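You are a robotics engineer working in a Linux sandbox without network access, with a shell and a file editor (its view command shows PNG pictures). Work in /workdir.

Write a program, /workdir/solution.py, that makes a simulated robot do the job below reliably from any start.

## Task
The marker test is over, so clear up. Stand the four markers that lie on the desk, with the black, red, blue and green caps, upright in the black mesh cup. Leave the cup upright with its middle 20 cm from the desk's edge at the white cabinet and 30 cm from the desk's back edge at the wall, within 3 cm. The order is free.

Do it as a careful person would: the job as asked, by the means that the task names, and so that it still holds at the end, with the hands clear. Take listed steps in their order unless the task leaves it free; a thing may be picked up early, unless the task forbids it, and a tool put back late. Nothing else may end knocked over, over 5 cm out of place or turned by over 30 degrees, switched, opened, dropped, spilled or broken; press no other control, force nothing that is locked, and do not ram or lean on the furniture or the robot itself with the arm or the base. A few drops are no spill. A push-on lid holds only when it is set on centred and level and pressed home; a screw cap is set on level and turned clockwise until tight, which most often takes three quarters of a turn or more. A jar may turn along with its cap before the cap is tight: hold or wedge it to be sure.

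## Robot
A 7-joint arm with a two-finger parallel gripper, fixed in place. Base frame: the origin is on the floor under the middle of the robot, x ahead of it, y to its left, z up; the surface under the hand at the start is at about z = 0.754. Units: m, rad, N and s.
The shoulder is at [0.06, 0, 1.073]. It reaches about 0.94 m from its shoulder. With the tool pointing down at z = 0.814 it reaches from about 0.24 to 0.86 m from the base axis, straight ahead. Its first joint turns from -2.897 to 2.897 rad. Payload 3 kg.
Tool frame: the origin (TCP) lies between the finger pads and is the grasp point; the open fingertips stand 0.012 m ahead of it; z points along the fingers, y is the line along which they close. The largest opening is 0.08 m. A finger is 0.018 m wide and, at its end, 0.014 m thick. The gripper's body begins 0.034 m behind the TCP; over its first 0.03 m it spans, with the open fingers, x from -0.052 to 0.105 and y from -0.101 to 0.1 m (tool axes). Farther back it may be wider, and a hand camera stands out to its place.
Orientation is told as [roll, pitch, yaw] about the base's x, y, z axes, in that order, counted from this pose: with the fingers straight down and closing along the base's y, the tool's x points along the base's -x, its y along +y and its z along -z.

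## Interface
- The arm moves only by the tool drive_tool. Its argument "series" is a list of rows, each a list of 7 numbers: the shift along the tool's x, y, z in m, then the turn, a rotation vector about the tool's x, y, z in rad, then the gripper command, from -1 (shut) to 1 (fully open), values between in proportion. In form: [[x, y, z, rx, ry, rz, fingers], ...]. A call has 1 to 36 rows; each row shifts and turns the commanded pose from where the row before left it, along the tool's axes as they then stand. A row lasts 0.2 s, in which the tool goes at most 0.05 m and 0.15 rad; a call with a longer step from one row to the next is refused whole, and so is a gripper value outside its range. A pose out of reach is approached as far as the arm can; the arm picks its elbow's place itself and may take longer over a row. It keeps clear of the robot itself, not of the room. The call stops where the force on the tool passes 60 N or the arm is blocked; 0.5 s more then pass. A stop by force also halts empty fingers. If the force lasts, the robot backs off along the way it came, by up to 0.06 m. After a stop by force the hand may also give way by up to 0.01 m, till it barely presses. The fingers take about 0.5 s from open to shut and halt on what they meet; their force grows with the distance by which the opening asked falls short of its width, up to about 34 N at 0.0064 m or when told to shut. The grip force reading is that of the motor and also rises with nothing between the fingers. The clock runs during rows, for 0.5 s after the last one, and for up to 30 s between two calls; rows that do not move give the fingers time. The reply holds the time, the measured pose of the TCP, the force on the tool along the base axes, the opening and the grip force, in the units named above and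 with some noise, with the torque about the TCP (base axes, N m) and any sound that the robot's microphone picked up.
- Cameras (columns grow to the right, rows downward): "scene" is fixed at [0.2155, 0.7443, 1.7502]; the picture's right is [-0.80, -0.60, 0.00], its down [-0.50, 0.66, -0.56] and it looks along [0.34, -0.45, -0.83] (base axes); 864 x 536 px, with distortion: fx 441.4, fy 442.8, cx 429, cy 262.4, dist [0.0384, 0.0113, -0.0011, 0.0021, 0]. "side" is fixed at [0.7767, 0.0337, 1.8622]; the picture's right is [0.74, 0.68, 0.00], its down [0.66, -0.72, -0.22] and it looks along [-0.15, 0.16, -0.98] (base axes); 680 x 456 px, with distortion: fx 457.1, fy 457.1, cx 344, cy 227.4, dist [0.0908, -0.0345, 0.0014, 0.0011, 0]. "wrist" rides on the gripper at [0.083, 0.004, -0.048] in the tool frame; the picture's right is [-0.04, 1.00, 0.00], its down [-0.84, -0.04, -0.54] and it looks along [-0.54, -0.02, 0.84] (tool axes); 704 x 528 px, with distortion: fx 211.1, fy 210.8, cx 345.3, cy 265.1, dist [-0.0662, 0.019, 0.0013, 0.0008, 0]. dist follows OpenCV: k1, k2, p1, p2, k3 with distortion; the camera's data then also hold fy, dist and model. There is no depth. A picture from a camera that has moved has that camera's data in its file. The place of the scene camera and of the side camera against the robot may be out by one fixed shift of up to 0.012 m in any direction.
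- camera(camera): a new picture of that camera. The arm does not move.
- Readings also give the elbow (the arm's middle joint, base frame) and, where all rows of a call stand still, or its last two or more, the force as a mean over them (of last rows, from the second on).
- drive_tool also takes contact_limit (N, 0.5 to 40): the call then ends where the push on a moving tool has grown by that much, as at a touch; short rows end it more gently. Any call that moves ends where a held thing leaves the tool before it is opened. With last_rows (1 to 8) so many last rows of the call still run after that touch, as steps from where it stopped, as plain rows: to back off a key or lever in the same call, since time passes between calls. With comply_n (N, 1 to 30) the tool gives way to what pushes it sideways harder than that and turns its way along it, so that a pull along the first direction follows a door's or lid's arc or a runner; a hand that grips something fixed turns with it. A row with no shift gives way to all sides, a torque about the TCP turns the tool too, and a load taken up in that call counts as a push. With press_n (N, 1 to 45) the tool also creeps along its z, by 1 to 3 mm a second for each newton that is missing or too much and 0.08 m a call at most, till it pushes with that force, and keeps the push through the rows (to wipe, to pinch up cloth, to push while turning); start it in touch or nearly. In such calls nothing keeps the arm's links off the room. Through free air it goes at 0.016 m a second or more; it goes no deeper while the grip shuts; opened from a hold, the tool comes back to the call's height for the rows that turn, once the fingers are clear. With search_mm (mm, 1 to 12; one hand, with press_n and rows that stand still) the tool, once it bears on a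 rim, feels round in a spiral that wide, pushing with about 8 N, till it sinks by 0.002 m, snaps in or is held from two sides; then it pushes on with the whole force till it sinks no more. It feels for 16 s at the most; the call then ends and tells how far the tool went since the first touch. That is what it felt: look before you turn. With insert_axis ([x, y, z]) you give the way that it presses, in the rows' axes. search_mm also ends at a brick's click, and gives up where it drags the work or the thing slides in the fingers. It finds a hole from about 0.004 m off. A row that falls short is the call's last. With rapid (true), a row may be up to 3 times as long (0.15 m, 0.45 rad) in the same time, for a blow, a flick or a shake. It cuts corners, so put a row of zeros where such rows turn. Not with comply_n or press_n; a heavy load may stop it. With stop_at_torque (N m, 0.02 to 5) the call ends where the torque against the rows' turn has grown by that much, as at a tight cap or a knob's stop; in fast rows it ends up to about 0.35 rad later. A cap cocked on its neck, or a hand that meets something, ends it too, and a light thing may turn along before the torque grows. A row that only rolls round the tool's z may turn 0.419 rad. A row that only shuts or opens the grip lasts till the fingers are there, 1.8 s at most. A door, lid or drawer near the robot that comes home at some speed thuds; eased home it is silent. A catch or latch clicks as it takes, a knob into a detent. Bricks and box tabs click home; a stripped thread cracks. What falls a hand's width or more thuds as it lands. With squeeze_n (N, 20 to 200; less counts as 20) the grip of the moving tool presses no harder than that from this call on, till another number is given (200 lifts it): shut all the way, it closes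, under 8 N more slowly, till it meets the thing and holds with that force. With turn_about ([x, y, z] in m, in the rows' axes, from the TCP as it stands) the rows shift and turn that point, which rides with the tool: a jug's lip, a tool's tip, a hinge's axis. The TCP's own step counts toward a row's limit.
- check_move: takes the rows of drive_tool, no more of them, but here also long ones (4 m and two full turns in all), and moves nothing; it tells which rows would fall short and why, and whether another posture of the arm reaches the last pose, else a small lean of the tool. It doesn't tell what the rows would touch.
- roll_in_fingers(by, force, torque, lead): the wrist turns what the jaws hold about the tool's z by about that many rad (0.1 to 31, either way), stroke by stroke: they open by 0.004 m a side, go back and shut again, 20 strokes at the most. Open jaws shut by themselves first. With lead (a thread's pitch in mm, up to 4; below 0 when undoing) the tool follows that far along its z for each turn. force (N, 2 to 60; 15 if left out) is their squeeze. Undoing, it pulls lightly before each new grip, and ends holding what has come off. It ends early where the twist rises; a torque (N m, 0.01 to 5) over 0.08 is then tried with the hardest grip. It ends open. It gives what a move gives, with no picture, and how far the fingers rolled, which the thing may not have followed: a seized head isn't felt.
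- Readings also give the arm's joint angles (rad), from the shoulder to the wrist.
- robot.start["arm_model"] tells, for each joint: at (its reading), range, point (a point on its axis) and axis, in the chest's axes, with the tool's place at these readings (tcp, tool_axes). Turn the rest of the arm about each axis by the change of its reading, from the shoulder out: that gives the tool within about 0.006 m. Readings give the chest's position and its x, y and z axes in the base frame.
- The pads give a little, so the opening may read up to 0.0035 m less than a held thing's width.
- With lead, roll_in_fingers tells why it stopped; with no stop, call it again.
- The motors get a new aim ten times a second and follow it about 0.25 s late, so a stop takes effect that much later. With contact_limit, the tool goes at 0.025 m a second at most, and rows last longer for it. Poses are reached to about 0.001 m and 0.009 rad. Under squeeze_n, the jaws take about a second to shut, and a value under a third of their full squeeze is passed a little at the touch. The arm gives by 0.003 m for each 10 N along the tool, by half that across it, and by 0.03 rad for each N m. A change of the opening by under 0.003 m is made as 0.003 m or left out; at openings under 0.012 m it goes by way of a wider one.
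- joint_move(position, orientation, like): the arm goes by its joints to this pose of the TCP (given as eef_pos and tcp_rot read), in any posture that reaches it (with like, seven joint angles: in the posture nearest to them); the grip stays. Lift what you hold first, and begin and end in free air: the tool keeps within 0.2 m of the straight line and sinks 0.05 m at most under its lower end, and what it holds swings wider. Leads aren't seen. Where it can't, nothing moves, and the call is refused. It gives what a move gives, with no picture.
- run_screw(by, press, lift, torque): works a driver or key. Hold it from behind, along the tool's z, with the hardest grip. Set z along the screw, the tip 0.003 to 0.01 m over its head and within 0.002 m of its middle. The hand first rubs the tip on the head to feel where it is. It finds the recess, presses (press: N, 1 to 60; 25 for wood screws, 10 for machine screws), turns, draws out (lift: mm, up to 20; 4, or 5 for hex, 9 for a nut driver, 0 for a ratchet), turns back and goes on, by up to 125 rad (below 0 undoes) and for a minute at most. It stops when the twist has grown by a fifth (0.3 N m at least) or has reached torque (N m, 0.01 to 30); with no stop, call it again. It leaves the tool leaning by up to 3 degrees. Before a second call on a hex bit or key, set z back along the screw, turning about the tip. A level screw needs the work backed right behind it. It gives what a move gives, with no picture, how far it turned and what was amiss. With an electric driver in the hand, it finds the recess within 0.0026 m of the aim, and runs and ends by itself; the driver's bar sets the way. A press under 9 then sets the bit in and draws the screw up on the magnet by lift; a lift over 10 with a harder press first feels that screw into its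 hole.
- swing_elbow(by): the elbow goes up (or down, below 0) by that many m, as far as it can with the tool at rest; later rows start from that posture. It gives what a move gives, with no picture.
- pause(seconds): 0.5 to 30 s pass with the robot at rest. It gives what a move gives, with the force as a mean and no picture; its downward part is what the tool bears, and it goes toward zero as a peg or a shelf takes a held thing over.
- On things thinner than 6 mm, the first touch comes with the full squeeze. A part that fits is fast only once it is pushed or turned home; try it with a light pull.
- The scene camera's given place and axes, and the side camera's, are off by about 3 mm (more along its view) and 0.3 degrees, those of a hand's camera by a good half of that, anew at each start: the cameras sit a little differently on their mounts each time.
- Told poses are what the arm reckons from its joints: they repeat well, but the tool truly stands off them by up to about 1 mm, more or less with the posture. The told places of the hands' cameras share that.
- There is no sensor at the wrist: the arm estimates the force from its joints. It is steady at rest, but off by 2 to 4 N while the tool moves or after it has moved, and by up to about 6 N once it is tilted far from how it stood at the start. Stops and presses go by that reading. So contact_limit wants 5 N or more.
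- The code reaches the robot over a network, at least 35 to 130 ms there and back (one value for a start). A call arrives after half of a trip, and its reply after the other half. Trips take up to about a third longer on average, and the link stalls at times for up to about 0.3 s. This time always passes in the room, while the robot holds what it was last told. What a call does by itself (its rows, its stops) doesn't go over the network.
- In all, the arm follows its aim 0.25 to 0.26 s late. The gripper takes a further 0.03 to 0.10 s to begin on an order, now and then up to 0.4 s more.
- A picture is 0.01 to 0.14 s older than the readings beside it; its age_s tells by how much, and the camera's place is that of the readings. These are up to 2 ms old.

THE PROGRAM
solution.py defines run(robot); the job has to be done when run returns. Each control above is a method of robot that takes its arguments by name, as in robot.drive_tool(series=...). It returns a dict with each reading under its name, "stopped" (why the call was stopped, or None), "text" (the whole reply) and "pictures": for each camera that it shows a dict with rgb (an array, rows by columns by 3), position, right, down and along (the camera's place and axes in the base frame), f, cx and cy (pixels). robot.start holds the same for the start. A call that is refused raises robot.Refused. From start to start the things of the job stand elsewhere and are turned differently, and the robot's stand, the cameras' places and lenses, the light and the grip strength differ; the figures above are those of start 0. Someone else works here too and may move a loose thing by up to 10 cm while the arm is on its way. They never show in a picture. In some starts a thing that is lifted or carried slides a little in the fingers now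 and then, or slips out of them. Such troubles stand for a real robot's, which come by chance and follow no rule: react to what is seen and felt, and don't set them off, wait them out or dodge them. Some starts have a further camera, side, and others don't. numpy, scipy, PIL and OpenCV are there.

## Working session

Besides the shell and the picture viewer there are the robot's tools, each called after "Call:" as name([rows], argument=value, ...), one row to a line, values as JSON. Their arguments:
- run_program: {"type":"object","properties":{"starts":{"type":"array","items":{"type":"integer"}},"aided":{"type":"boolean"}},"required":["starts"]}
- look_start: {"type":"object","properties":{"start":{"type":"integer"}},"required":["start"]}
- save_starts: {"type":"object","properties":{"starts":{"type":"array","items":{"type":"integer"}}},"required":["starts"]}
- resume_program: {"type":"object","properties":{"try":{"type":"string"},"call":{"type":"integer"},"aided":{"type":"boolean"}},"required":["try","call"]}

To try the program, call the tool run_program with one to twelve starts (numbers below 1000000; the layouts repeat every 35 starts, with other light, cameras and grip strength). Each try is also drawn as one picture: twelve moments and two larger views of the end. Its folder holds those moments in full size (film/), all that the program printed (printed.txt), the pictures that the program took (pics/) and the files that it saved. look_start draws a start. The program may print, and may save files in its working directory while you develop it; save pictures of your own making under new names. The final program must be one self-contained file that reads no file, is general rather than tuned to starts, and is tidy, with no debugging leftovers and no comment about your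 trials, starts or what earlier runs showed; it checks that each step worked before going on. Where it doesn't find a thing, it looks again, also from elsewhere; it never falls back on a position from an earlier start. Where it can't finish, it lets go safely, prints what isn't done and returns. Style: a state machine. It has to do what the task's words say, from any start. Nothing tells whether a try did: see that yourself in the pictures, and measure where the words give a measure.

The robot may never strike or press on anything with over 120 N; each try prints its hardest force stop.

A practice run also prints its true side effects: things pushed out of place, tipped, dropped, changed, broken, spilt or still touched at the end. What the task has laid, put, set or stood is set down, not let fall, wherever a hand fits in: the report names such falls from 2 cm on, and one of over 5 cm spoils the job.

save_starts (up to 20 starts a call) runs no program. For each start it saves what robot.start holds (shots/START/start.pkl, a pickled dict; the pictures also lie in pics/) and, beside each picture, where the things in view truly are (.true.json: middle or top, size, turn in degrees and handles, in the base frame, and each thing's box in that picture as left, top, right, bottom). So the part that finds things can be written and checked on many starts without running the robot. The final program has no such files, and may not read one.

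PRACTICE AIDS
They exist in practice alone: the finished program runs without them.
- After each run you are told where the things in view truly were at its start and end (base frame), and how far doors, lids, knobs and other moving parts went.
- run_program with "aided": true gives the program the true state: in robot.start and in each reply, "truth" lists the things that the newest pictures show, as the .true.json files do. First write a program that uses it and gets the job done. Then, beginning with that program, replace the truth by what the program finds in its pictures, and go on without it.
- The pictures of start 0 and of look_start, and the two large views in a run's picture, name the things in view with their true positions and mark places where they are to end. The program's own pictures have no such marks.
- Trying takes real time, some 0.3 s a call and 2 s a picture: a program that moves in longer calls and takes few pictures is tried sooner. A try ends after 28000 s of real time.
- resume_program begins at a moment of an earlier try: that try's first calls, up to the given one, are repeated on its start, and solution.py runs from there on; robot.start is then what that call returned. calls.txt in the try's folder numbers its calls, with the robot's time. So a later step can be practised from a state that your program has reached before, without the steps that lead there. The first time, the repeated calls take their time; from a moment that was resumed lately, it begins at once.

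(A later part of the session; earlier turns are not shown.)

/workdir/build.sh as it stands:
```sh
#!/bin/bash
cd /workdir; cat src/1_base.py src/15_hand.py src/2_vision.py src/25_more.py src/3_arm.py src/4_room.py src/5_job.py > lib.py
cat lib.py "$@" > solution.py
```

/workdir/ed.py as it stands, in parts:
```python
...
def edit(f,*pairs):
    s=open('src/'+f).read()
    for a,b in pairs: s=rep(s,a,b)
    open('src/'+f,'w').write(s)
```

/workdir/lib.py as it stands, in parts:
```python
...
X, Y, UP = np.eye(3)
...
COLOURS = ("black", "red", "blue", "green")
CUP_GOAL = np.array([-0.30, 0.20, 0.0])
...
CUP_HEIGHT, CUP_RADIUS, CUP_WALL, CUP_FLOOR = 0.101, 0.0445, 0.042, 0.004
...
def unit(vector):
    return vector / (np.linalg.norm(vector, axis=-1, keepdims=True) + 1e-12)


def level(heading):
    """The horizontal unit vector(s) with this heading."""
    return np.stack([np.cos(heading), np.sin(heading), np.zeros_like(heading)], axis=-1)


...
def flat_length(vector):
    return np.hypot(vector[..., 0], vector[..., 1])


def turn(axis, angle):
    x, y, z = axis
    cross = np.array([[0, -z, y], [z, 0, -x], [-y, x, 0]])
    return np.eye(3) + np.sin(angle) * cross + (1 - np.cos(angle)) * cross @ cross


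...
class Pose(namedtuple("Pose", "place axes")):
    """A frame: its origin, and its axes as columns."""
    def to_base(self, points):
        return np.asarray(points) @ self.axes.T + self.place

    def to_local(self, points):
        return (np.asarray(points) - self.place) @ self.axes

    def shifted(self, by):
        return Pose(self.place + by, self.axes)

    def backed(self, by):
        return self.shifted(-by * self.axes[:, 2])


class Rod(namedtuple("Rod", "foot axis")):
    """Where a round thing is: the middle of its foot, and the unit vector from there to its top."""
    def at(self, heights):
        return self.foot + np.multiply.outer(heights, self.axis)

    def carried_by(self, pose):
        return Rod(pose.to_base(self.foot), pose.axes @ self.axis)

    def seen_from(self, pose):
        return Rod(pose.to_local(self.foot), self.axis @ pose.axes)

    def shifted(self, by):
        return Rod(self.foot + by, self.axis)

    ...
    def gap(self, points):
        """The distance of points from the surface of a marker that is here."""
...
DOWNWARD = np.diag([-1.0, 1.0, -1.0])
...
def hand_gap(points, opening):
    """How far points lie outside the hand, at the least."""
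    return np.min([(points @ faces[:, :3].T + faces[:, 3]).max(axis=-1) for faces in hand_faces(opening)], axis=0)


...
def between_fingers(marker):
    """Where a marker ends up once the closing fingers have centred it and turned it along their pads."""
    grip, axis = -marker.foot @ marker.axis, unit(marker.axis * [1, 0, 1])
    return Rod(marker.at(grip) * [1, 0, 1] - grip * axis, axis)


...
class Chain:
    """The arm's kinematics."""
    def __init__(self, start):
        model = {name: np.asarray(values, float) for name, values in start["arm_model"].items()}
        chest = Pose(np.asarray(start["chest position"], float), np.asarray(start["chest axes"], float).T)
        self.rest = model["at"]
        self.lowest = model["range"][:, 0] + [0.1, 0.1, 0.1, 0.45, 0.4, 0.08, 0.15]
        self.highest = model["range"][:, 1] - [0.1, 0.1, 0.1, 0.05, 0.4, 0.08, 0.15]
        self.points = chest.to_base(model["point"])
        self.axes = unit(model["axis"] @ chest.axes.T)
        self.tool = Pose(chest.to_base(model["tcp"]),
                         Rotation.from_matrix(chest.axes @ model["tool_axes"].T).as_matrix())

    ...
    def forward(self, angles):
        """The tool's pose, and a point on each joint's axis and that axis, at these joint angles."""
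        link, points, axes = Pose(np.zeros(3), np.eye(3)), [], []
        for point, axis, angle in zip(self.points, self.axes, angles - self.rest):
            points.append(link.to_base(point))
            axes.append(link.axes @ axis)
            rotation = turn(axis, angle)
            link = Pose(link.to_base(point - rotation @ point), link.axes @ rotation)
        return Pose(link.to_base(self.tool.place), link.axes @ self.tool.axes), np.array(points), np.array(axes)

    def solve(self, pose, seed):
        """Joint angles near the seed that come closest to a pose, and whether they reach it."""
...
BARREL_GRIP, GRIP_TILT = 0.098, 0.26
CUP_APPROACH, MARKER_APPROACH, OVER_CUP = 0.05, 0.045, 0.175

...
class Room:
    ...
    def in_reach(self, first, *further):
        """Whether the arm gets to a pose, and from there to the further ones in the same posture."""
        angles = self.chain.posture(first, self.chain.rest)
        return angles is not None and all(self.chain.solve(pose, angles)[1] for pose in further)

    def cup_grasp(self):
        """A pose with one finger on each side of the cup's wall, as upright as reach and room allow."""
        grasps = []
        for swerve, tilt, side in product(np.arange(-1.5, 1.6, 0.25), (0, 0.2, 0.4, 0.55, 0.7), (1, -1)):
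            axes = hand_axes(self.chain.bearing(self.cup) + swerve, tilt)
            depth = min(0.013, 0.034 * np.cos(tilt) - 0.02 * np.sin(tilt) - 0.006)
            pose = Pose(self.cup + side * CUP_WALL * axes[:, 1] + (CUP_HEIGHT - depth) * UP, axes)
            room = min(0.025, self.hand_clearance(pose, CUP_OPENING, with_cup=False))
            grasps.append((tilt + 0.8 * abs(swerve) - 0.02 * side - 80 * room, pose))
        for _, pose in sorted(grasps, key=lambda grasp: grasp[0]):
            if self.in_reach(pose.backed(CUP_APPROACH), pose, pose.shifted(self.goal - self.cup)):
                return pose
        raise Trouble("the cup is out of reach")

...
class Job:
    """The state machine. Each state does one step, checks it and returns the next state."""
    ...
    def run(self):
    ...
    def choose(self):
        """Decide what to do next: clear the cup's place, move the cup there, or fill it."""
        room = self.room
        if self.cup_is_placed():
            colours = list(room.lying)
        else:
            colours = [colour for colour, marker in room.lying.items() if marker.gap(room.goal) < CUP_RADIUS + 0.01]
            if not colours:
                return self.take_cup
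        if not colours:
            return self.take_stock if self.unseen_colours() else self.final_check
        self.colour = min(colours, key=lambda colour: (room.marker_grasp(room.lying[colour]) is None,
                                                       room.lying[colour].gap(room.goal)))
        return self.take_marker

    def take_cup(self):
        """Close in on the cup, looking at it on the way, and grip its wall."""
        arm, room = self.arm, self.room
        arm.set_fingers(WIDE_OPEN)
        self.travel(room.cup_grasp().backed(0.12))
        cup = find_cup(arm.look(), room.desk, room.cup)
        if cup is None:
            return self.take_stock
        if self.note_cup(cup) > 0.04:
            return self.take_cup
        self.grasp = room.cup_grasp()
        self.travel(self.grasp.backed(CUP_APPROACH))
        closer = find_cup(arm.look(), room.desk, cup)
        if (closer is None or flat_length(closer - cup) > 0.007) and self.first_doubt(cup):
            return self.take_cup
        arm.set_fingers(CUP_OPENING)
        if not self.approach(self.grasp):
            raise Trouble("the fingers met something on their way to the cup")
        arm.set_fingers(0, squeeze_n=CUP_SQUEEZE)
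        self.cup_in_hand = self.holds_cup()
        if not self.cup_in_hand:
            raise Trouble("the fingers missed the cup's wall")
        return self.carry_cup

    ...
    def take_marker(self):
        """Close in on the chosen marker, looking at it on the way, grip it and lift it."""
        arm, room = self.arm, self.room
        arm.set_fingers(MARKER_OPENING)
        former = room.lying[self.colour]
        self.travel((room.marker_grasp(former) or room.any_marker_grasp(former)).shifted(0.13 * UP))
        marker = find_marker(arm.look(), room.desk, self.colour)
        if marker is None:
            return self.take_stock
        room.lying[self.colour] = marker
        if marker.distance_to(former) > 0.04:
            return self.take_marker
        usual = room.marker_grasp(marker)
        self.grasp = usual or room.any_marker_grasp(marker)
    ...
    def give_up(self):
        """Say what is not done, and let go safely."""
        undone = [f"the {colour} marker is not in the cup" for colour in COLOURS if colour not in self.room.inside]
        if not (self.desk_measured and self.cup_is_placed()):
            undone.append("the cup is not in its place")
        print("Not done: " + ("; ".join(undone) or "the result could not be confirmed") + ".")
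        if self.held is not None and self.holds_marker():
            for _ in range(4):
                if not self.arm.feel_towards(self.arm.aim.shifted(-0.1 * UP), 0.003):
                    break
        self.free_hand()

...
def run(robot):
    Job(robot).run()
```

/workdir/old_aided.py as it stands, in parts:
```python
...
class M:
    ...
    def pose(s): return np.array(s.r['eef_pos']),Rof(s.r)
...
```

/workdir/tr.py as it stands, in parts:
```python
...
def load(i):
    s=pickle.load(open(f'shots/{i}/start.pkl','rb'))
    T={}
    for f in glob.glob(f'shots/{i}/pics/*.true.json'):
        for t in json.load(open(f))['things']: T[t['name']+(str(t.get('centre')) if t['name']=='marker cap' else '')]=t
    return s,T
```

View /workdir/v/rel.png

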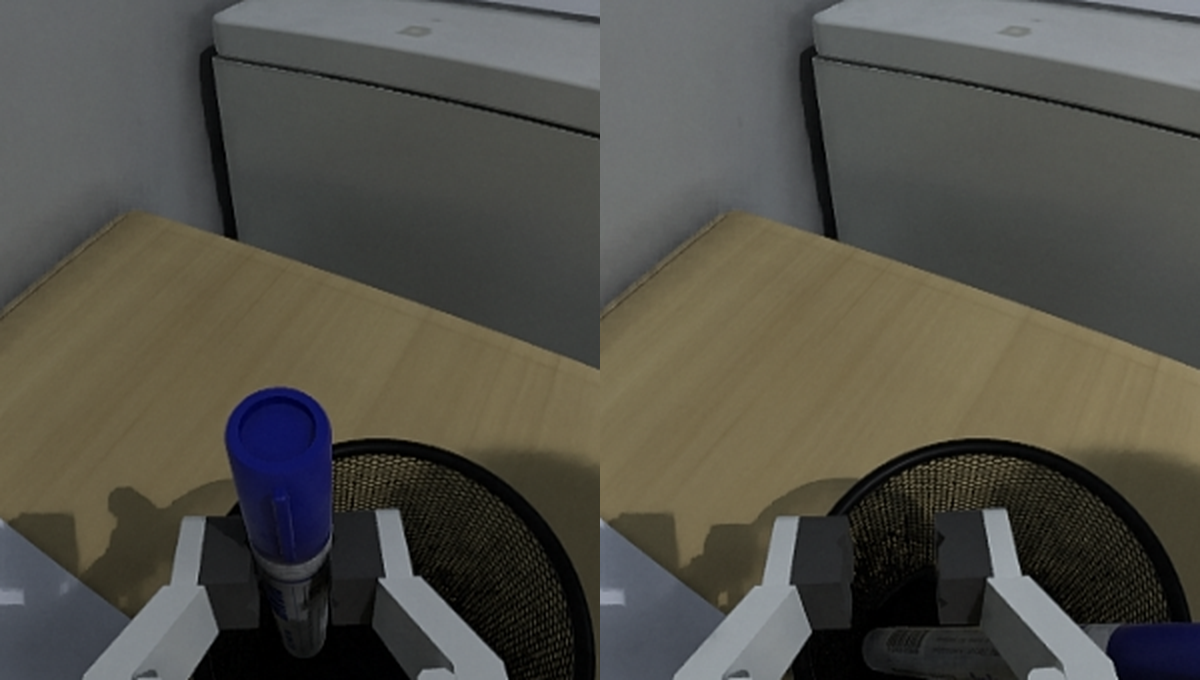

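```bash
cd /workdir && cat geo.py | head -60; cat ed.py; cat h1.py | head -30; python - <<'E'
import json,glob,numpy as np
from lib import *
np.set_printoptions(precision=3,suppress=True,linewidth=200)
out={}
for d in sorted(glob.glob('shots/*')):
    T={}
    for f in glob.glob(d+'/pics/*.true.json'):
        J=json.load(open(f))
        for t in (J if isinstance(J,list) else J['things']): T[t['name']]=t
    k=T['wooden desk']; ax=turn(UP,np.radians(k['yaw']+90)); g=np.array(k['top'])+ax@[-.01,-.22,0]
    desk=Pose(g-ax@CUP_GOAL,ax)
    out[int(d[6:])]=(desk.place,k['yaw']+90,desk.to_local(T['mesh pen cup']['centre'])[:2])
for s in sorted(out): print(s,*out[s],end=' | ' if s%2==0 else '\n')
E
```

```text
import numpy as np,cv2
def project(p,P):
    d=np.asarray(P,float)-p['position']
    z=d@p['along']; zz=np.maximum(z,1e-4)
    x=d@p['right']/zz; y=d@p['down']/zz
    k1,k2,p1,p2,k3=p['dist']; r=x*x+y*y; g=1+r*(k1+r*(k2+r*k3))
    u=p['f']*(x*g+2*p1*x*y+p2*(r+2*x*x))+p['cx']; v=p['fy']*(y*g+p1*(r+2*y*y)+2*p2*x*y)+p['cy']
    return np.stack([np.where(z>0.01,u,-1e4),v],-1)
def deskframe(T):
    d=T['wooden desk']; 
    b=np.array(T['blue-capped marker']['centre']);r=np.array(T['red-capped marker']['centre'])
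    a=np.arctan2(*(r-b)[1::-1])-np.arctan2(0.28,0.14)
    R=np.array([[np.cos(a),-np.sin(a),0],[np.sin(a),np.cos(a),0],[0,0,1]])
    return np.array(d['top']),R
def sample(p,P):
    uv=project(p,P).astype(np.float32)
    return cv2.remap(p['rgb'],uv[...,0],uv[...,1],cv2.INTER_LINEAR)
import json
def loadpic(f):
    p=json.load(open(f.replace('.png','.json')))
    for k in ['position','right','down','along','dist']: p[k]=np.array(p[k])
    p['rgb']=np.ascontiguousarray(cv2.imread(f)[...,::-1]); return p
import glob
def loadrun(d):
    M=json.load(open(d+'/meta.json')); F=[f for f in sorted(glob.glob(d+'/pics/*.png')) if not f.split('/')[-1].startswith('000')]
    for m,f in zip(M,F): m['file']=f; m['T']={t['name']:t for t in m.get('truth',[])}
    return M
def swap(s,a,b,new,ind="    "):
    i=s.index(ind+"def "+a+"("); j=s.index(ind+"def "+b+"(")
    return s[:i]+new+"\n"+s[j:]
def rep(s,a,b):
    assert a in s,a
    return s.replace(a,b)
def edit(f,*pairs):
    s=open('src/'+f).read()
    for a,b in pairs: s=rep(s,a,b)
    open('src/'+f,'w').write(s)
from lib import *
import geo,glob,sys
np.set_printoptions(precision=1,suppress=True,linewidth=200)
def mpose(m): return Pose(np.array(m['pos']),Rotation.from_euler('xyz',m['rot']).as_matrix()@DOWNWARD)
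def mview(m):
    P=mpose(m); return View(geo.loadpic(m['file']),[P.to_base(s) for s in finger_solids(m['width'])+[PALM]])
def trod(m,c):
    t=m['T'].get(c+'-capped marker')
    if t is None: return None
    p=np.array(t['centre']); caps=[np.array(k['centre']) for k in m['truth'] if k['name']=='marker cap' and abs(k['tilt']-t['tilt'])<=1 and abs(k['yaw']-t['yaw'])<=1]
    caps=[k for k in caps if abs(np.linalg.norm(k-p)-0.0593)<0.002 and abs(np.degrees(np.arccos(abs(unit(k-p)[2])))-t['tilt'])<3]
    if not caps: return None
    a=unit(caps[0]-p); return Rod(p-0.069*a,a)
if __name__=='__main__':
  for d in sorted(sum([glob.glob('runs/'+a+'*') for a in sys.argv[1:]],[])):
    o={}
    for m in geo.loadrun(d):
        if ':' in m['tag']:
            s,c=m['tag'].split(':')
            if not m['held']: continue
        else:
            c,_,s=m['tag'].partition('_')
            if s not in('grip','lifted','over','in') or c=='cup' or m['cam']!='wrist': continue
        t=m['T'].get(c+'-capped marker')
        if t: o.setdefault(c,[]).append(mpose(m).to_local(t['centre'])*1000)
    print(d[5:],*[c[:3]+':'+('%.0f,%.0f'%tuple(np.mean(v,0)[::2]) if np.ptp(v,axis=0).max()<1.8 else ' > '.join('%.0f,%.0f,%.0f'%tuple(x) for x in v)) for c,v in o.items()],sep=' | ')
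0 [ 1.026 -0.025  0.754] 2.0 [-0.09   0.106] | 1 [ 0.983 -0.077  0.742] 2.0 [-0.196  0.057]
2 [ 1.008 -0.123  0.745] 1.0 [-0.443  0.109] | 3 [ 1.029 -0.128  0.758] 0.0 [-0.171  0.08 ]
4 [ 1.011 -0.17   0.751] -4.0 [-0.385  0.182] | 5 [1.011 0.044 0.75 ] 6.0 [-0.314  0.358]
6 [ 0.997 -0.07   0.752] 2.0 [-0.249  0.102] | 7 [ 0.947 -0.178  0.753] -6.0 [-0.358  0.066]
8 [ 1.022 -0.089  0.753] 0.0 [-0.244  0.054] | 9 [ 1.003 -0.185  0.749] -7.0 [-0.23   0.151]
10 [ 1.028 -0.055  0.758] 3.0 [-0.117  0.099] | 11 [ 0.975 -0.003  0.746] 6.0 [-0.126  0.125]
12 [ 1.033 -0.094  0.744] 3.0 [-0.405  0.092] | 13 [0.957 0.003 0.756] 6.0 [-0.058  0.228]
14 [ 0.992 -0.174  0.75 ] -3.0 [-0.406  0.071] | 15 [ 1.038 -0.066  0.746] 3.0 [-0.181  0.13 ]
16 [ 1.037 -0.078  0.748] 0.0 [-0.233  0.164] | 17 [ 0.987 -0.148  0.749] -2.0 [-0.211  0.093]
18 [ 1.039 -0.119  0.74 ] -4.0 [-0.412  0.147] | 19 [ 1.038 -0.078  0.742] 0.0 [-0.133  0.165]
20 [0.817 0.334 0.758] 7.0 [-0.07   0.141] | 21 [ 0.976 -0.089  0.76 ] 2.0 [-0.347  0.079]
22 [ 0.995 -0.067  0.742] 3.0 [-0.067  0.158] | 23 [-0.036 -0.951  0.746] -89.0 [-0.245  0.129]
24 [ 0.977 -0.137  0.757] -1.0 [-0.14   0.043] | 25 [ 0.97  -0.185  0.753] -5.0 [-0.11   0.145]
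26 [ 0.988 -0.196  0.746] -5.0 [-0.284  0.068] | 27 [ 0.987 -0.06   0.747] 0.0 [-0.186  0.177]
28 [ 1.003 -0.197  0.76 ] -7.0 [-0.16   0.155] | 29 [ 1.023 -0.073  0.741] 4.0 [-0.06  0.23]
30 [ 0.953 -0.091  0.745] -1.0 [-0.075  0.042] | 31 [1.039 0.003 0.753] 3.0 [-0.181  0.112]
32 [0.84  0.644 0.748] 45.0 [-0.23   0.134] | 33 [0.966 0.125 0.748] 6.0 [-0.072  0.103]
34 [ 0.965 -0.16   0.759] -5.0 [-0.282  0.047] | 35 [ 1.026 -0.025  0.754] 2.0 [-0.09   0.105]
36 [ 0.984 -0.077  0.742] 2.0 [-0.197  0.058] | 37 [ 1.008 -0.123  0.745] 1.0 [-0.443  0.109]
38 [ 1.029 -0.128  0.758] 0.0 [-0.171  0.08 ] | 39 [ 1.012 -0.17   0.751] -4.0 [-0.386  0.182]
```

```bash
cd /workdir && python - <<'E'
from ed import *
edit('4_room.py',("CUP_APPROACH, MARKER_APPROACH, OVER_CUP = 0.05, 0.045, 0.175","CUP_APPROACH, MARKER_APPROACH, FIRST_LOOK, OVER_CUP = 0.05, 0.045, 0.125, 0.175"),
("""            if self.in_reach(pose.backed(CUP_APPROACH), pose, pose.shifted(self.goal - self.cup)):
""","""            placed = pose.shifted(self.goal - self.cup)
            if self.in_reach(pose.backed(CUP_APPROACH), pose, placed) and self.in_reach(pose.backed(FIRST_LOOK)):
"""))
edit('5_job.py',("room.cup_grasp().backed(0.12)","room.cup_grasp().backed(FIRST_LOOK)"),("shifted(0.13 * UP)","shifted(FIRST_LOOK * UP)"))
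E
./build.sh src/dev.py
cat > mc.py <<'E'
"""Planner Monte Carlo: the state machine on a kinematic stand-in with ideal sight."""
import sys,json,glob,pickle,io,contextlib,numpy as np,lib,traceback
from lib import *
from multiprocessing import Pool
def world(s):
    T={}
    for f in glob.glob(f'shots/{s}/pics/*.true.json'):
        J=json.load(open(f))
        for t in (J if isinstance(J,list) else J['things']): T[t['name']]=t
    k=T['wooden desk']; ax=turn(UP,np.radians(k['yaw']+90)); g=np.array(k['top'])+ax@[-.01,-.22,0]
    desk=Pose(g-ax@CUP_GOAL,ax)
    cup=np.r_[T['mesh pen cup']['centre'][:2],desk.place[2]]
    M={c:Rod(np.r_[T[c+'-capped marker']['centre'][:2],desk.place[2]+0.008]+0.069*ax[:,0],-ax[:,0]) for c in COLOURS}
    return desk,cup,M
class FV:
    def hide(s,*a): pass
class Fake:
    class Refused(Exception): pass
    def __init__(s,layout,seed,mode):
        s.start=pickle.load(open(f'shots/{layout}/start.pkl','rb')); s.rng=np.random.default_rng(seed)
        s.desk,s.cup,s.lying=world(layout); s.inside={}; s.held=None; s.cupheld=None
        s.chain=Chain(s.start); r=np.array(s.start['arm_model']['range']); s.chain.lowest,s.chain.highest=r[:,0]+.03,r[:,1]-.03
        s.q=np.array(s.start['joint angles']); s.pose=s.chain.forward(s.q)[0]; s.w=0.08; s.notes=[]; s.mode=mode
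    def free(s,what,new):
        pts=new[None] if what=='cup' else new.at(np.linspace(0,.145,15)); r=CUP_RADIUS if what=='cup' else .008
        l=s.desk.to_local(pts)
        if (l[:,0]>-r).any() or (l[:,0]<-.6+r).any() or (l[:,1]<r).any(): return False
        if what!='cup' and flat_length(pts-s.cup).min()<CUP_RADIUS+r+.01: return False
        return all(m.gap(pts).min()>r+.01 for c,m in s.lying.items() if c!=what)
    def nudge(s,what):
        for _ in range(50):
            d=level(s.rng.uniform(0,7))*s.rng.uniform(.03,.1)
            if what=='cup':
                if s.free(what,s.cup+d):
                    s.cup=s.cup+d; s.inside={c:m.shifted(d) for c,m in s.inside.items()}; break
            elif what in s.lying:
                m=s.lying[what]; a=turn(UP,s.rng.uniform(-.5,.5))@m.axis; n=Rod(m.at(.07)+d-.07*a,a)
                if s.free(what,n): s.lying[what]=n; break
    def reply(s,stopped=None):
        if s.cupheld is not None:
            c=np.r_[(s.pose.place+s.cupheld[0])[:2],s.cup[2]]; s.inside={k:m.shifted(c-s.cup) for k,m in s.inside.items()}; s.cup=c
        for c,m in s.lying.items():
            if c!=s.job.colour and hand_gap(s.pose.to_local(m.at(np.linspace(0,.145,30))),round(s.w,3)).min()<0.007: s.notes.append('touch '+c)
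        return {'eef_pos':s.pose.place,'tcp_rot':Rotation.from_matrix(s.pose.axes@DOWNWARD.T).as_euler('xyz'),'joint angles':s.q,'width':s.w,'stopped':stopped}
    def joint_move(s,position,orientation,like):
        s.q=np.array(like); s.pose=Pose(np.array(position),Rotation.from_euler('xyz',orientation).as_matrix()@DOWNWARD); return s.reply()
    def drive_tool(s,series,**k):
        for r in series:
            p=Pose(s.pose.to_base(r[:3]),s.pose.axes@Rotation.from_rotvec(r[3:6]).as_matrix())
            if s.cupheld is not None and p.place[2]<s.cupheld[1]-.001: return s.reply('force')
            s.q,ok=s.chain.solve(p,s.q)
            if not ok: s.pose=s.chain.forward(s.q)[0]; s.notes.append('short'); return s.reply('short')
            s.pose=p
        w=(r[6]+1)*.04
        if w<1e-6:
            if s.held is None and s.cupheld is None:
                s.w=0
                for c,m in s.lying.items():
                    if m.gap(s.pose.place)<.004: s.held=(c,between_fingers(m.seen_from(s.pose))); s.w=.015
                if s.held: del s.lying[s.held[0]]
                elif abs(flat_length(s.pose.place-s.cup)-CUP_WALL)<.01: s.cupheld=(s.cup-s.pose.place,s.pose.place[2]); s.w=.002
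        else:
            s.w=w; s.cupheld=None
            if s.held:
                m=s.held[1].carried_by(s.pose)
                if m.axis[2]>.9 and flat_length(m.foot-s.cup)<.035: s.inside[s.held[0]]=Rod(np.r_[m.foot[:2],s.cup[2]+.004],UP)
                elif abs(m.axis[2])<.2 and m.foot[2]<s.cup[2]+.025: s.lying[s.held[0]]=Rod(np.r_[m.foot[:2],s.cup[2]+.008],unit(m.axis*[1,1,0]))
                else: s.notes.append('DROPPED')
                s.held=None
        return s.reply()
def one(a):
    layout,seed,mode=a
    r=Fake(*a); j=r.job=Job(r); n=lambda k=.001: np.r_[r.rng.normal(0,k,2),0]
    lib.find_cup=lambda *a:r.cup+n()
    lib.find_marker=lambda v,d,c:r.lying[c].shifted(n(.0005)) if c in r.lying else None
    lib.find_inside=lambda v,cup,c:r.inside[c].shifted(n()) if c in r.inside else None
    lib.find_held=lambda v,t,c,e:r.held[1]
    j.arm.look=lambda *a:FV(); j.hangs_over_cup=lambda:flat_length(r.cup-j.room.cup)<.04
    def survey():
        j.room.desk=r.desk.shifted(n(.003)); j.desk_measured=True; return j.take_stock
    j.survey=survey
    cnt=Counter(); when=r.rng.integers(1,5)
    def wrap(name):
        f=getattr(j,name)
        def g():
            cnt[name]+=1
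            if mode=='cup' and name=='take_cup' and cnt[name]==1: r.nudge('cup')
            if mode=='marker' and name=='take_marker':
                cnt[j.colour]+=1
                if cnt[j.colour]==1: r.nudge(j.colour)
            if mode=='late' and name=='take_marker' and cnt[name]==when: r.nudge('cup'); r.notes.append(f'n{len(r.inside)}')
            return f()
        g.__name__=name; setattr(j,name,g)
    wrap('take_cup'); wrap('take_marker')
    o=io.StringIO()
    with contextlib.redirect_stdout(o):
        try: j.run()
        except Exception: print(traceback.format_exc())
    ok=len(r.inside)==4 and flat_length(r.cup-r.desk.to_base(CUP_GOAL))<.03
    return a,ok,dict(Counter(l for l in o.getvalue().split('\n') if l and not l.startswith(('Done','Not done')))),dict(Counter(r.notes)),r.desk.to_local(r.cup)[:2].round(2).tolist(),{c:r.desk.to_local(m.at(np.array([0,.145])))[:,:2].round(2).tolist() for c,m in r.lying.items() if c==j.colour}
if __name__=='__main__':
    mode,n=sys.argv[1],int(sys.argv[2]); base=int(sys.argv[3]) if len(sys.argv)>3 else 0
    with Pool(2) as p:
        R=[]
        for x in p.imap(one,[(i%35,i,mode) for i in range(base,base+n)]):
            R.append(x[1])
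            if not x[1] or (mode!='late' and (x[2] or x[3])): print(*x,flush=True)
    print(mode,sum(R),'/',len(R))
E
export OMP_NUM_THREADS=1 OPENBLAS_NUM_THREADS=1; time python mc.py none 35; time python mc.py cup 140
```

```text
none 35 / 35
(0, 70, 'cup') False {'take_cup: the cup is out of reach': 9} {} [-0.05, 0.12] {}
cup 139 / 140
real	1m27.105s
user	2m45.212s
sys	0m2.072s

real	6m40.166s
user	12m53.033s
sys	0m2.138s
```

```bash
cd /workdir && export OMP_NUM_THREADS=1 OPENBLAS_NUM_THREADS=1; time python mc.py marker 70; time python mc.py late 35 | cut -c1-300
```

```text
(3, 3, 'marker') True {} {'touch black': 1} [-0.31, 0.2] {}
(5, 5, 'marker') True {} {'touch black': 1} [-0.31, 0.2] {}
(20, 20, 'marker') False {'take_marker: a marker lies where the hand cannot take it': 9} {} [-0.29, 0.2] {'red': [[-0.34, 0.61], [-0.48, 0.62]]}
(22, 22, 'marker') True {} {'touch black': 1} [-0.3, 0.19] {}
(25, 25, 'marker') True {} {'touch black': 1} [-0.3, 0.2] {}
(13, 48, 'marker') True {} {'touch red': 1} [-0.3, 0.2] {}
(29, 64, 'marker') True {} {'touch red': 1} [-0.3, 0.2] {}
marker 69 / 70
(3, 3, 'late') False {'bring_marker: the cup is not where it was': 1, 'take_cup: the hand cannot get to a place that it needs': 9} {'n3': 1} [-0.31, 0.2] {'red': [[-0.35, 0.62], [-0.46, 0.53]]}
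(32, 32, 'late') False {'bring_marker: the cup is not where it was': 1, 'take_cup: the hand cannot get to a place that it needs': 10} {'n3': 1} [-0.28, 0.11] {'red': [[-0.34, 0.62], [-0.45, 0.53]]}
late 33 / 35
real	3m20.751s
user	6m32.700s
sys	0m2.315s

real	1m49.275s
user	3m32.638s
sys	0m1.942s
```

```bash
cd /workdir && ./build.sh && python -c "import solution" && awk 'length>119' solution.py | wc -l && grep -n -i -E "truth|open\(|debug|start [0-9]|trial" solution.py; python -m pyflakes solution.py 2>&1 | head; md5sum solution.py; wc -l solution.py
```

```text
0
python3.13: No module named pyflakes
cf9636a3f41d6a518f1c222e4898ae76  solution.py
1242 solution.py
```

Call:
run_program(starts=[133,105,106,107,108,109,110,111,112,113,114,115])

```text
start 133: the program ran to its end; ended at 236 s after 153 calls; force stops 0; side effects: none; picture: runs/017_start133/film.png
truly, at the start (base frame, m): mesh pen cup middle [0.863, -0.024, 0.81], turned -58.0 degrees; wooden desk top [0.766, 0.255, 0.76], turned -97.0 degrees; black-capped marker middle [0.555, 0.331, 0.768], turned -97.0 degrees; red-capped marker middle [0.664, 0.399, 0.768], turned -97.0 degrees; blue-capped marker middle [0.491, 0.138, 0.768], turned -97.0 degrees; green-capped marker middle [0.573, 0.229, 0.768], turned -97.0 degrees; marker cap middle [0.514, 0.236, 0.768], turned -97.0 degrees; marker cap middle [0.496, 0.339, 0.768], turned -97.0 degrees; marker cap middle [0.432, 0.145, 0.768], turned -97.0 degrees; marker cap middle [0.605, 0.406, 0.768], turned -97.0 degrees
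truly, at the end (base frame, m): mesh pen cup middle [0.733, 0.038, 0.81], turned -57.0 degrees; wooden desk top [0.766, 0.255, 0.76], turned -97.0 degrees; black-capped marker middle [0.74, 0.064, 0.832], turned 28.0 degrees; red-capped marker middle [0.708, 0.042, 0.832], turned 23.0 degrees; blue-capped marker middle [0.754, 0.041, 0.832], turned 26.0 degrees; green-capped marker middle [0.717, 0.018, 0.832], turned 25.0 degrees; marker cap middle [0.708, 0.042, 0.892], turned 23.0 degrees; marker cap middle [0.74, 0.065, 0.892], turned 28.0 degrees; marker cap middle [0.716, 0.019, 0.892], turned 25.0 degrees; marker cap middle [0.754, 0.042, 0.892], turned 26.0 degrees; folded paper middle [0.861, 0.091, 0.76], its own corners [[0.803, 0.135, 0.76], [0.795, 0.064, 0.761], [0.917, 0.046, 0.761], [0.926, 0.122, 0.76]], 39% lying open
Done: the four markers stand in the cup, and the cup is in its place.

start 105: the program ran to its end; ended at 254 s after 153 calls; force stops 0; side effects: none; picture: runs/017_start105/film.png
truly, at the start (base frame, m): mesh pen cup middle [0.933, 0.078, 0.805], turned 107.0 degrees; wooden desk top [0.722, 0.385, 0.754], turned -88.0 degrees; black-capped marker middle [0.501, 0.426, 0.762], turned -88.0 degrees; red-capped marker middle [0.598, 0.51, 0.762], turned -88.0 degrees; blue-capped marker middle [0.47, 0.224, 0.762], turned -88.0 degrees; green-capped marker middle [0.535, 0.327, 0.762], turned -88.0 degrees
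truly, at the end (base frame, m): mesh pen cup middle [0.715, 0.168, 0.805], turned 105.0 degrees; wooden desk top [0.722, 0.385, 0.754], turned -88.0 degrees; black-capped marker middle [0.716, 0.195, 0.827], turned 27.0 degrees; red-capped marker middle [0.689, 0.169, 0.827], turned 32.0 degrees; blue-capped marker middle [0.735, 0.177, 0.827], turned 35.0 degrees; green-capped marker middle [0.706, 0.149, 0.827], turned 24.0 degrees; marker cap middle [0.689, 0.17, 0.886], turned 32.0 degrees; marker cap middle [0.715, 0.195, 0.886], turned 27.0 degrees; marker cap middle [0.706, 0.15, 0.886], turned 24.0 degrees; marker cap middle [0.735, 0.178, 0.886], turned 35.0 degrees; folded paper middle [0.843, 0.239, 0.755], its own corners [[0.778, 0.272, 0.754], [0.781, 0.201, 0.756], [0.905, 0.203, 0.756], [0.902, 0.28, 0.754]], 39% lying open
Done: the four markers stand in the cup, and the cup is in its place.

start 106: the program ran to its end; ended at 260 s after 156 calls; force stops 0; side effects: none; picture: runs/017_start106/film.png
truly, at the start (base frame, m): mesh pen cup middle [0.786, -0.026, 0.792], turned -44.0 degrees; wooden desk top [0.68, 0.333, 0.742], turned -88.0 degrees; black-capped marker middle [0.459, 0.376, 0.749], turned -88.0 degrees; red-capped marker middle [0.557, 0.459, 0.749], turned -88.0 degrees; blue-capped marker middle [0.426, 0.175, 0.749], turned -88.0 degrees; green-capped marker middle [0.492, 0.277, 0.749], turned -88.0 degrees
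truly, at the end (base frame, m): mesh pen cup middle [0.677, 0.113, 0.792], turned -43.0 degrees; wooden desk top [0.68, 0.333, 0.742], turned -88.0 degrees; black-capped marker middle [0.684, 0.14, 0.814], turned 33.0 degrees; red-capped marker middle [0.652, 0.12, 0.814], turned 27.0 degrees; blue-capped marker middle [0.701, 0.118, 0.814], turned 22.0 degrees; green-capped marker middle [0.664, 0.095, 0.814], turned 28.0 degrees; marker cap middle [0.651, 0.121, 0.873], turned 27.0 degrees; marker cap middle [0.683, 0.14, 0.873], turned 33.0 degrees; marker cap middle [0.664, 0.096, 0.873], turned 28.0 degrees; marker cap middle [0.701, 0.118, 0.873], turned 22.0 degrees; folded paper middle [0.799, 0.185, 0.742], its own corners [[0.734, 0.219, 0.742], [0.737, 0.148, 0.743], [0.861, 0.149, 0.743], [0.858, 0.226, 0.742]], 39% lying open
Done: the four markers stand in the cup, and the cup is in its place.

start 107: the program ran to its end; ended at 247 s after 156 calls; force stops 0; side effects: none; picture: runs/017_start107/film.png
truly, at the start (base frame, m): mesh pen cup middle [0.563, -0.022, 0.796], turned -171.0 degrees; wooden desk top [0.711, 0.292, 0.745], turned -89.0 degrees; black-capped marker middle [0.491, 0.338, 0.753], turned -89.0 degrees; red-capped marker middle [0.589, 0.42, 0.753], turned -89.0 degrees; blue-capped marker middle [0.455, 0.138, 0.753], turned -89.0 degrees; green-capped marker middle [0.523, 0.239, 0.753], turned -89.0 degrees; marker cap middle [0.464, 0.238, 0.754], turned -89.0 degrees; marker cap middle [0.432, 0.337, 0.754], turned -89.0 degrees; marker cap middle [0.395, 0.137, 0.754], turned -89.0 degrees; marker cap middle [0.53, 0.419, 0.754], turned -89.0 degrees
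truly, at the end (base frame, m): mesh pen cup middle [0.702, 0.075, 0.796], turned -173.0 degrees; wooden desk top [0.711, 0.292, 0.745], turned -89.0 degrees; black-capped marker middle [0.708, 0.104, 0.818], turned 28.0 degrees; red-capped marker middle [0.677, 0.076, 0.818], turned 30.0 degrees; blue-capped marker middle [0.725, 0.076, 0.818], turned 27.0 degrees; green-capped marker middle [0.691, 0.053, 0.818], turned 30.0 degrees; marker cap middle [0.677, 0.077, 0.877], turned 30.0 degrees; marker cap middle [0.708, 0.104, 0.877], turned 28.0 degrees; marker cap middle [0.69, 0.054, 0.877], turned 30.0 degrees; marker cap middle [0.725, 0.076, 0.877], turned 27.0 degrees; folded paper middle [0.828, 0.143, 0.746], its own corners [[0.764, 0.178, 0.746], [0.766, 0.107, 0.747], [0.89, 0.106, 0.747], [0.888, 0.183, 0.746]], 39% lying open
Done: the four markers stand in the cup, and the cup is in its place.

start 108: the program ran to its end; ended at 255 s after 156 calls; force stops 0; side effects: none; picture: runs/017_start108/film.png
truly, at the start (base frame, m): mesh pen cup middle [0.858, -0.048, 0.808], turned 42.0 degrees; wooden desk top [0.739, 0.292, 0.758], turned -90.0 degrees; black-capped marker middle [0.52, 0.341, 0.766], turned -90.0 degrees; red-capped marker middle [0.62, 0.421, 0.766], turned -90.0 degrees; blue-capped marker middle [0.481, 0.14, 0.766], turned -90.0 degrees; green-capped marker middle [0.551, 0.241, 0.766], turned -90.0 degrees
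truly, at the end (base frame, m): mesh pen cup middle [0.736, 0.076, 0.808], turned 42.0 degrees; wooden desk top [0.739, 0.292, 0.758], turned -90.0 degrees; black-capped marker middle [0.738, 0.105, 0.83], turned 26.0 degrees; red-capped marker middle [0.708, 0.084, 0.83], turned 43.0 degrees; blue-capped marker middle [0.757, 0.084, 0.83], turned 31.0 degrees; green-capped marker middle [0.723, 0.059, 0.83], turned 30.0 degrees; marker cap middle [0.708, 0.084, 0.89], turned 43.0 degrees; marker cap middle [0.738, 0.105, 0.89], turned 26.0 degrees; marker cap middle [0.722, 0.06, 0.89], turned 30.0 degrees; marker cap middle [0.757, 0.085, 0.89], turned 31.0 degrees; folded paper middle [0.855, 0.14, 0.758], its own corners [[0.791, 0.176, 0.758], [0.792, 0.105, 0.759], [0.916, 0.103, 0.759], [0.915, 0.179, 0.758]], 39% lying open
Done: the four markers stand in the cup, and the cup is in its place.

start 109: the program ran to its end; ended at 248 s after 155 calls; force stops 0; side effects: none; picture: runs/017_start109/film.png
truly, at the start (base frame, m): mesh pen cup middle [0.64, 0.038, 0.801], turned 168.0 degrees; wooden desk top [0.752, 0.269, 0.751], turned -94.0 degrees; black-capped marker middle [0.537, 0.333, 0.759], turned -94.0 degrees; red-capped marker middle [0.642, 0.406, 0.759], turned -94.0 degrees; blue-capped marker middle [0.483, 0.137, 0.759], turned -94.0 degrees; green-capped marker middle [0.56, 0.232, 0.759], turned -94.0 degrees; marker cap middle [0.424, 0.141, 0.76], turned -94.0 degrees; marker cap middle [0.501, 0.236, 0.76], turned -94.0 degrees; marker cap middle [0.478, 0.338, 0.76], turned -94.0 degrees
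truly, at the end (base frame, m): mesh pen cup middle [0.722, 0.051, 0.801], turned 167.0 degrees; wooden desk top [0.752, 0.269, 0.751], turned -94.0 degrees; black-capped marker middle [0.72, 0.078, 0.824], turned 29.0 degrees; red-capped marker middle [0.695, 0.05, 0.824], turned 53.0 degrees; blue-capped marker middle [0.742, 0.056, 0.824], turned 28.0 degrees; green-capped marker middle [0.705, 0.031, 0.824], turned 37.0 degrees; marker cap middle [0.72, 0.079, 0.883], turned 29.0 degrees; marker cap middle [0.694, 0.05, 0.883], turned 53.0 degrees; marker cap middle [0.704, 0.032, 0.883], turned 37.0 degrees; marker cap middle [0.742, 0.057, 0.883], turned 28.0 degrees; folded paper middle [0.855, 0.11, 0.752], its own corners [[0.795, 0.15, 0.751], [0.79, 0.079, 0.753], [0.914, 0.067, 0.753], [0.918, 0.144, 0.751]], 39% lying open
Done: the four markers stand in the cup, and the cup is in its place.

start 110: the program ran to its end; ended at 249 s after 155 calls; force stops 0; side effects: none; picture: runs/017_start110/film.png
truly, at the start (base frame, m): mesh pen cup middle [0.662, 0.367, 0.8], turned -158.0 degrees; wooden desk top [0.679, 0.431, 0.75], turned -84.0 degrees; black-capped marker middle [0.456, 0.459, 0.758], turned -84.0 degrees; red-capped marker middle [0.548, 0.548, 0.758], turned -84.0 degrees; blue-capped marker middle [0.436, 0.256, 0.758], turned -84.0 degrees; green-capped marker middle [0.496, 0.362, 0.758], turned -84.0 degrees; blank sheet middle [0.815, -0.296, 0.856], its own corners [[0.652, -0.216, 0.859], [0.686, -0.423, 0.856], [0.979, -0.376, 0.856], [0.945, -0.169, 0.859]], 100% lying open
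truly, at the end (base frame, m): mesh pen cup middle [0.688, 0.21, 0.8], turned -158.0 degrees; wooden desk top [0.679, 0.431, 0.75], turned -84.0 degrees; black-capped marker middle [0.682, 0.234, 0.823], turned 44.0 degrees; red-capped marker middle [0.658, 0.206, 0.823], turned 41.0 degrees; blue-capped marker middle [0.707, 0.219, 0.823], turned 43.0 degrees; green-capped marker middle [0.676, 0.192, 0.823], turned 42.0 degrees; marker cap middle [0.658, 0.206, 0.882], turned 41.0 degrees; marker cap middle [0.681, 0.234, 0.882], turned 44.0 degrees; marker cap middle [0.676, 0.192, 0.882], turned 42.0 degrees; marker cap middle [0.706, 0.219, 0.882], turned 43.0 degrees; folded paper middle [0.807, 0.291, 0.751], its own corners [[0.741, 0.321, 0.75], [0.748, 0.25, 0.752], [0.872, 0.259, 0.752], [0.864, 0.335, 0.75]], 39% lying open
Done: the four markers stand in the cup, and the cup is in its place.

start 111: the program ran to its end; ended at 252 s after 161 calls; force stops 0; side effects: none; picture: runs/017_start111/film.png
truly, at the start (base frame, m): mesh pen cup middle [0.745, 0.024, 0.802], turned 19.0 degrees; wooden desk top [0.693, 0.34, 0.752], turned -88.0 degrees; black-capped marker middle [0.472, 0.381, 0.76], turned -88.0 degrees; red-capped marker middle [0.569, 0.465, 0.76], turned -88.0 degrees; blue-capped marker middle [0.441, 0.18, 0.76], turned -88.0 degrees; green-capped marker middle [0.507, 0.283, 0.76], turned -88.0 degrees; marker cap middle [0.381, 0.177, 0.76], turned -88.0 degrees
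truly, at the end (base frame, m): mesh pen cup middle [0.69, 0.124, 0.802], turned 15.0 degrees; wooden desk top [0.693, 0.34, 0.752], turned -88.0 degrees; black-capped marker middle [0.699, 0.146, 0.824], turned 40.0 degrees; red-capped marker middle [0.664, 0.125, 0.824], turned 33.0 degrees; blue-capped marker middle [0.713, 0.125, 0.824], turned 54.0 degrees; green-capped marker middle [0.676, 0.105, 0.824], turned 39.0 degrees; marker cap middle [0.664, 0.125, 0.884], turned 33.0 degrees; marker cap middle [0.698, 0.147, 0.884], turned 40.0 degrees; marker cap middle [0.675, 0.106, 0.884], turned 39.0 degrees; marker cap middle [0.712, 0.125, 0.884], turned 54.0 degrees; folded paper middle [0.814, 0.194, 0.752], its own corners [[0.749, 0.227, 0.752], [0.752, 0.156, 0.753], [0.876, 0.158, 0.753], [0.873, 0.235, 0.752]], 39% lying open
Done: the four markers stand in the cup, and the cup is in its place.

start 112: the program ran to its end; ended at 256 s after 158 calls; force stops 0; side effects: none; picture: runs/017_start112/film.png
truly, at the start (base frame, m): mesh pen cup middle [0.597, -0.075, 0.804], turned -15.0 degrees; wooden desk top [0.702, 0.27, 0.753], turned -96.0 degrees; black-capped marker middle [0.489, 0.343, 0.761], turned -96.0 degrees; red-capped marker middle [0.597, 0.412, 0.761], turned -96.0 degrees; blue-capped marker middle [0.429, 0.148, 0.761], turned -96.0 degrees; green-capped marker middle [0.509, 0.24, 0.761], turned -96.0 degrees
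truly, at the end (base frame, m): mesh pen cup middle [0.672, 0.048, 0.804], turned -17.0 degrees; wooden desk top [0.702, 0.27, 0.753], turned -96.0 degrees; black-capped marker middle [0.678, 0.078, 0.826], turned 29.0 degrees; red-capped marker middle [0.647, 0.055, 0.826], turned 23.0 degrees; blue-capped marker middle [0.694, 0.053, 0.826], turned 28.0 degrees; green-capped marker middle [0.659, 0.031, 0.826], turned 19.0 degrees; marker cap middle [0.646, 0.055, 0.885], turned 23.0 degrees; marker cap middle [0.678, 0.079, 0.885], turned 29.0 degrees; marker cap middle [0.659, 0.031, 0.885], turned 19.0 degrees; marker cap middle [0.694, 0.053, 0.885], turned 28.0 degrees; folded paper middle [0.8, 0.108, 0.754], its own corners [[0.741, 0.15, 0.753], [0.734, 0.079, 0.755], [0.857, 0.064, 0.755], [0.864, 0.14, 0.753]], 39% lying open
Done: the four markers stand in the cup, and the cup is in its place.

start 113: the program ran to its end; ended at 257 s after 156 calls; force stops 0; side effects: none; picture: runs/017_start113/film.png
truly, at the start (base frame, m): mesh pen cup middle [0.778, -0.035, 0.804], turned -24.0 degrees; wooden desk top [0.732, 0.331, 0.753], turned -90.0 degrees; black-capped marker middle [0.513, 0.381, 0.761], turned -90.0 degrees; red-capped marker middle [0.613, 0.461, 0.761], turned -90.0 degrees; blue-capped marker middle [0.473, 0.181, 0.761], turned -90.0 degrees; green-capped marker middle [0.543, 0.281, 0.761], turned -90.0 degrees; marker cap middle [0.414, 0.181, 0.762], turned -90.0 degrees
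truly, at the end (base frame, m): mesh pen cup middle [0.719, 0.114, 0.804], turned -25.0 degrees; wooden desk top [0.732, 0.331, 0.753], turned -90.0 degrees; black-capped marker middle [0.725, 0.14, 0.826], turned 35.0 degrees; red-capped marker middle [0.692, 0.121, 0.826], turned 42.0 degrees; blue-capped marker middle [0.741, 0.119, 0.826], turned 46.0 degrees; green-capped marker middle [0.704, 0.097, 0.826], turned 43.0 degrees; marker cap middle [0.691, 0.121, 0.885], turned 42.0 degrees; marker cap middle [0.725, 0.14, 0.885], turned 35.0 degrees; marker cap middle [0.704, 0.098, 0.885], turned 43.0 degrees; marker cap middle [0.74, 0.119, 0.885], turned 46.0 degrees; folded paper middle [0.846, 0.18, 0.754], its own corners [[0.783, 0.216, 0.753], [0.783, 0.144, 0.755], [0.907, 0.142, 0.755], [0.907, 0.218, 0.753]], 39% lying open
Done: the four markers stand in the cup, and the cup is in its place.

start 114: the program ran to its end; ended at 238 s after 158 calls; force stops 0; side effects: none; picture: runs/017_start114/film.png
truly, at the start (base frame, m): mesh pen cup middle [0.793, -0.007, 0.799], turned -75.0 degrees; wooden desk top [0.766, 0.267, 0.749], turned -97.0 degrees; black-capped marker middle [0.554, 0.342, 0.757], turned -97.0 degrees; red-capped marker middle [0.663, 0.41, 0.757], turned -97.0 degrees; blue-capped marker middle [0.491, 0.148, 0.757], turned -97.0 degrees; green-capped marker middle [0.572, 0.239, 0.757], turned -97.0 degrees; marker cap middle [0.432, 0.155, 0.757], turned -97.0 degrees; marker cap middle [0.514, 0.246, 0.757], turned -97.0 degrees
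truly, at the end (base frame, m): mesh pen cup middle [0.727, 0.053, 0.799], turned -76.0 degrees; wooden desk top [0.766, 0.267, 0.749], turned -97.0 degrees; black-capped marker middle [0.736, 0.075, 0.821], turned 34.0 degrees; red-capped marker middle [0.702, 0.056, 0.821], turned 30.0 degrees; blue-capped marker middle [0.75, 0.055, 0.821], turned 34.0 degrees; green-capped marker middle [0.715, 0.031, 0.821], turned 30.0 degrees; marker cap middle [0.702, 0.057, 0.881], turned 30.0 degrees; marker cap middle [0.736, 0.076, 0.881], turned 34.0 degrees; marker cap middle [0.714, 0.032, 0.881], turned 30.0 degrees; marker cap middle [0.75, 0.056, 0.881], turned 34.0 degrees; folded paper middle [0.862, 0.103, 0.749], its own corners [[0.803, 0.146, 0.749], [0.795, 0.076, 0.75], [0.918, 0.058, 0.75], [0.927, 0.135, 0.749]], 39% lying open
Done: the four markers stand in the cup, and the cup is in its place.

start 115: the program ran to its end; ended at 253 s after 154 calls; force stops 0; side effects: none; picture: runs/017_start115/film.png
truly, at the start (base frame, m): mesh pen cup middle [0.906, 0.038, 0.808], turned 106.0 degrees; wooden desk top [0.716, 0.348, 0.758], turned -87.0 degrees; black-capped marker middle [0.495, 0.388, 0.766], turned -87.0 degrees; red-capped marker middle [0.591, 0.473, 0.766], turned -87.0 degrees; blue-capped marker middle [0.465, 0.186, 0.766], turned -87.0 degrees; green-capped marker middle [0.53, 0.29, 0.766], turned -87.0 degrees; marker cap middle [0.436, 0.385, 0.766], turned -87.0 degrees; marker cap middle [0.532, 0.47, 0.766], turned -87.0 degrees; marker cap middle [0.471, 0.287, 0.766], turned -87.0 degrees; marker cap middle [0.405, 0.184, 0.766], turned -87.0 degrees
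truly, at the end (base frame, m): mesh pen cup middle [0.713, 0.13, 0.808], turned 102.0 degrees; wooden desk top [0.716, 0.348, 0.758], turned -87.0 degrees; black-capped marker middle [0.722, 0.154, 0.83], turned 36.0 degrees; red-capped marker middle [0.689, 0.129, 0.83], turned 39.0 degrees; blue-capped marker middle [0.733, 0.131, 0.83], turned 44.0 degrees; green-capped marker middle [0.702, 0.104, 0.83], turned 26.0 degrees; marker cap middle [0.689, 0.129, 0.89], turned 39.0 degrees; marker cap middle [0.722, 0.155, 0.89], turned 36.0 degrees; marker cap middle [0.702, 0.104, 0.89], turned 26.0 degrees; marker cap middle [0.732, 0.132, 0.89], turned 44.0 degrees; folded paper middle [0.837, 0.202, 0.758], its own corners [[0.773, 0.235, 0.758], [0.776, 0.164, 0.759], [0.9, 0.167, 0.759], [0.896, 0.244, 0.758]], 39% lying open
Done: the four markers stand in the cup, and the cup is in its place.
```

```bash
cd /workdir && cat > m.py <<'E'
import sys,numpy as np
for l in sys.stdin:
    s,cx,cy,dx,dy,a=map(float,l.split()); a=np.radians(a+90); R=np.array([[np.cos(a),-np.sin(a)],[np.sin(a),np.cos(a)]])
    print(int(s),'%.0f mm'%(1000*np.linalg.norm([cx-dx,cy-dy]-R@[-.01,-.22])),end='; ')
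E
python m.py <<'E'
133 .733 .038 .766 .255 -97
105 .715 .168 .722 .385 -88
106 .677 .113 .68 .333 -88
107 .702 .075 .711 .292 -89
108 .736 .076 .739 .292 -90
109 .722 .051 .752 .269 -94
110 .688 .21 .679 .431 -84
111 .69 .124 .693 .34 -88
112 .672 .048 .702 .27 -96
113 .719 .114 .732 .331 -90
114 .727 .053 .766 .267 -97
115 .713 .13 .716 .348 -87
E
```

```text
133 4 mm; 105 6 mm; 106 1 mm; 107 4 mm; 108 8 mm; 109 5 mm; 110 4 mm; 111 4 mm; 112 5 mm; 113 4 mm; 114 4 mm; 115 5 mm; 
```

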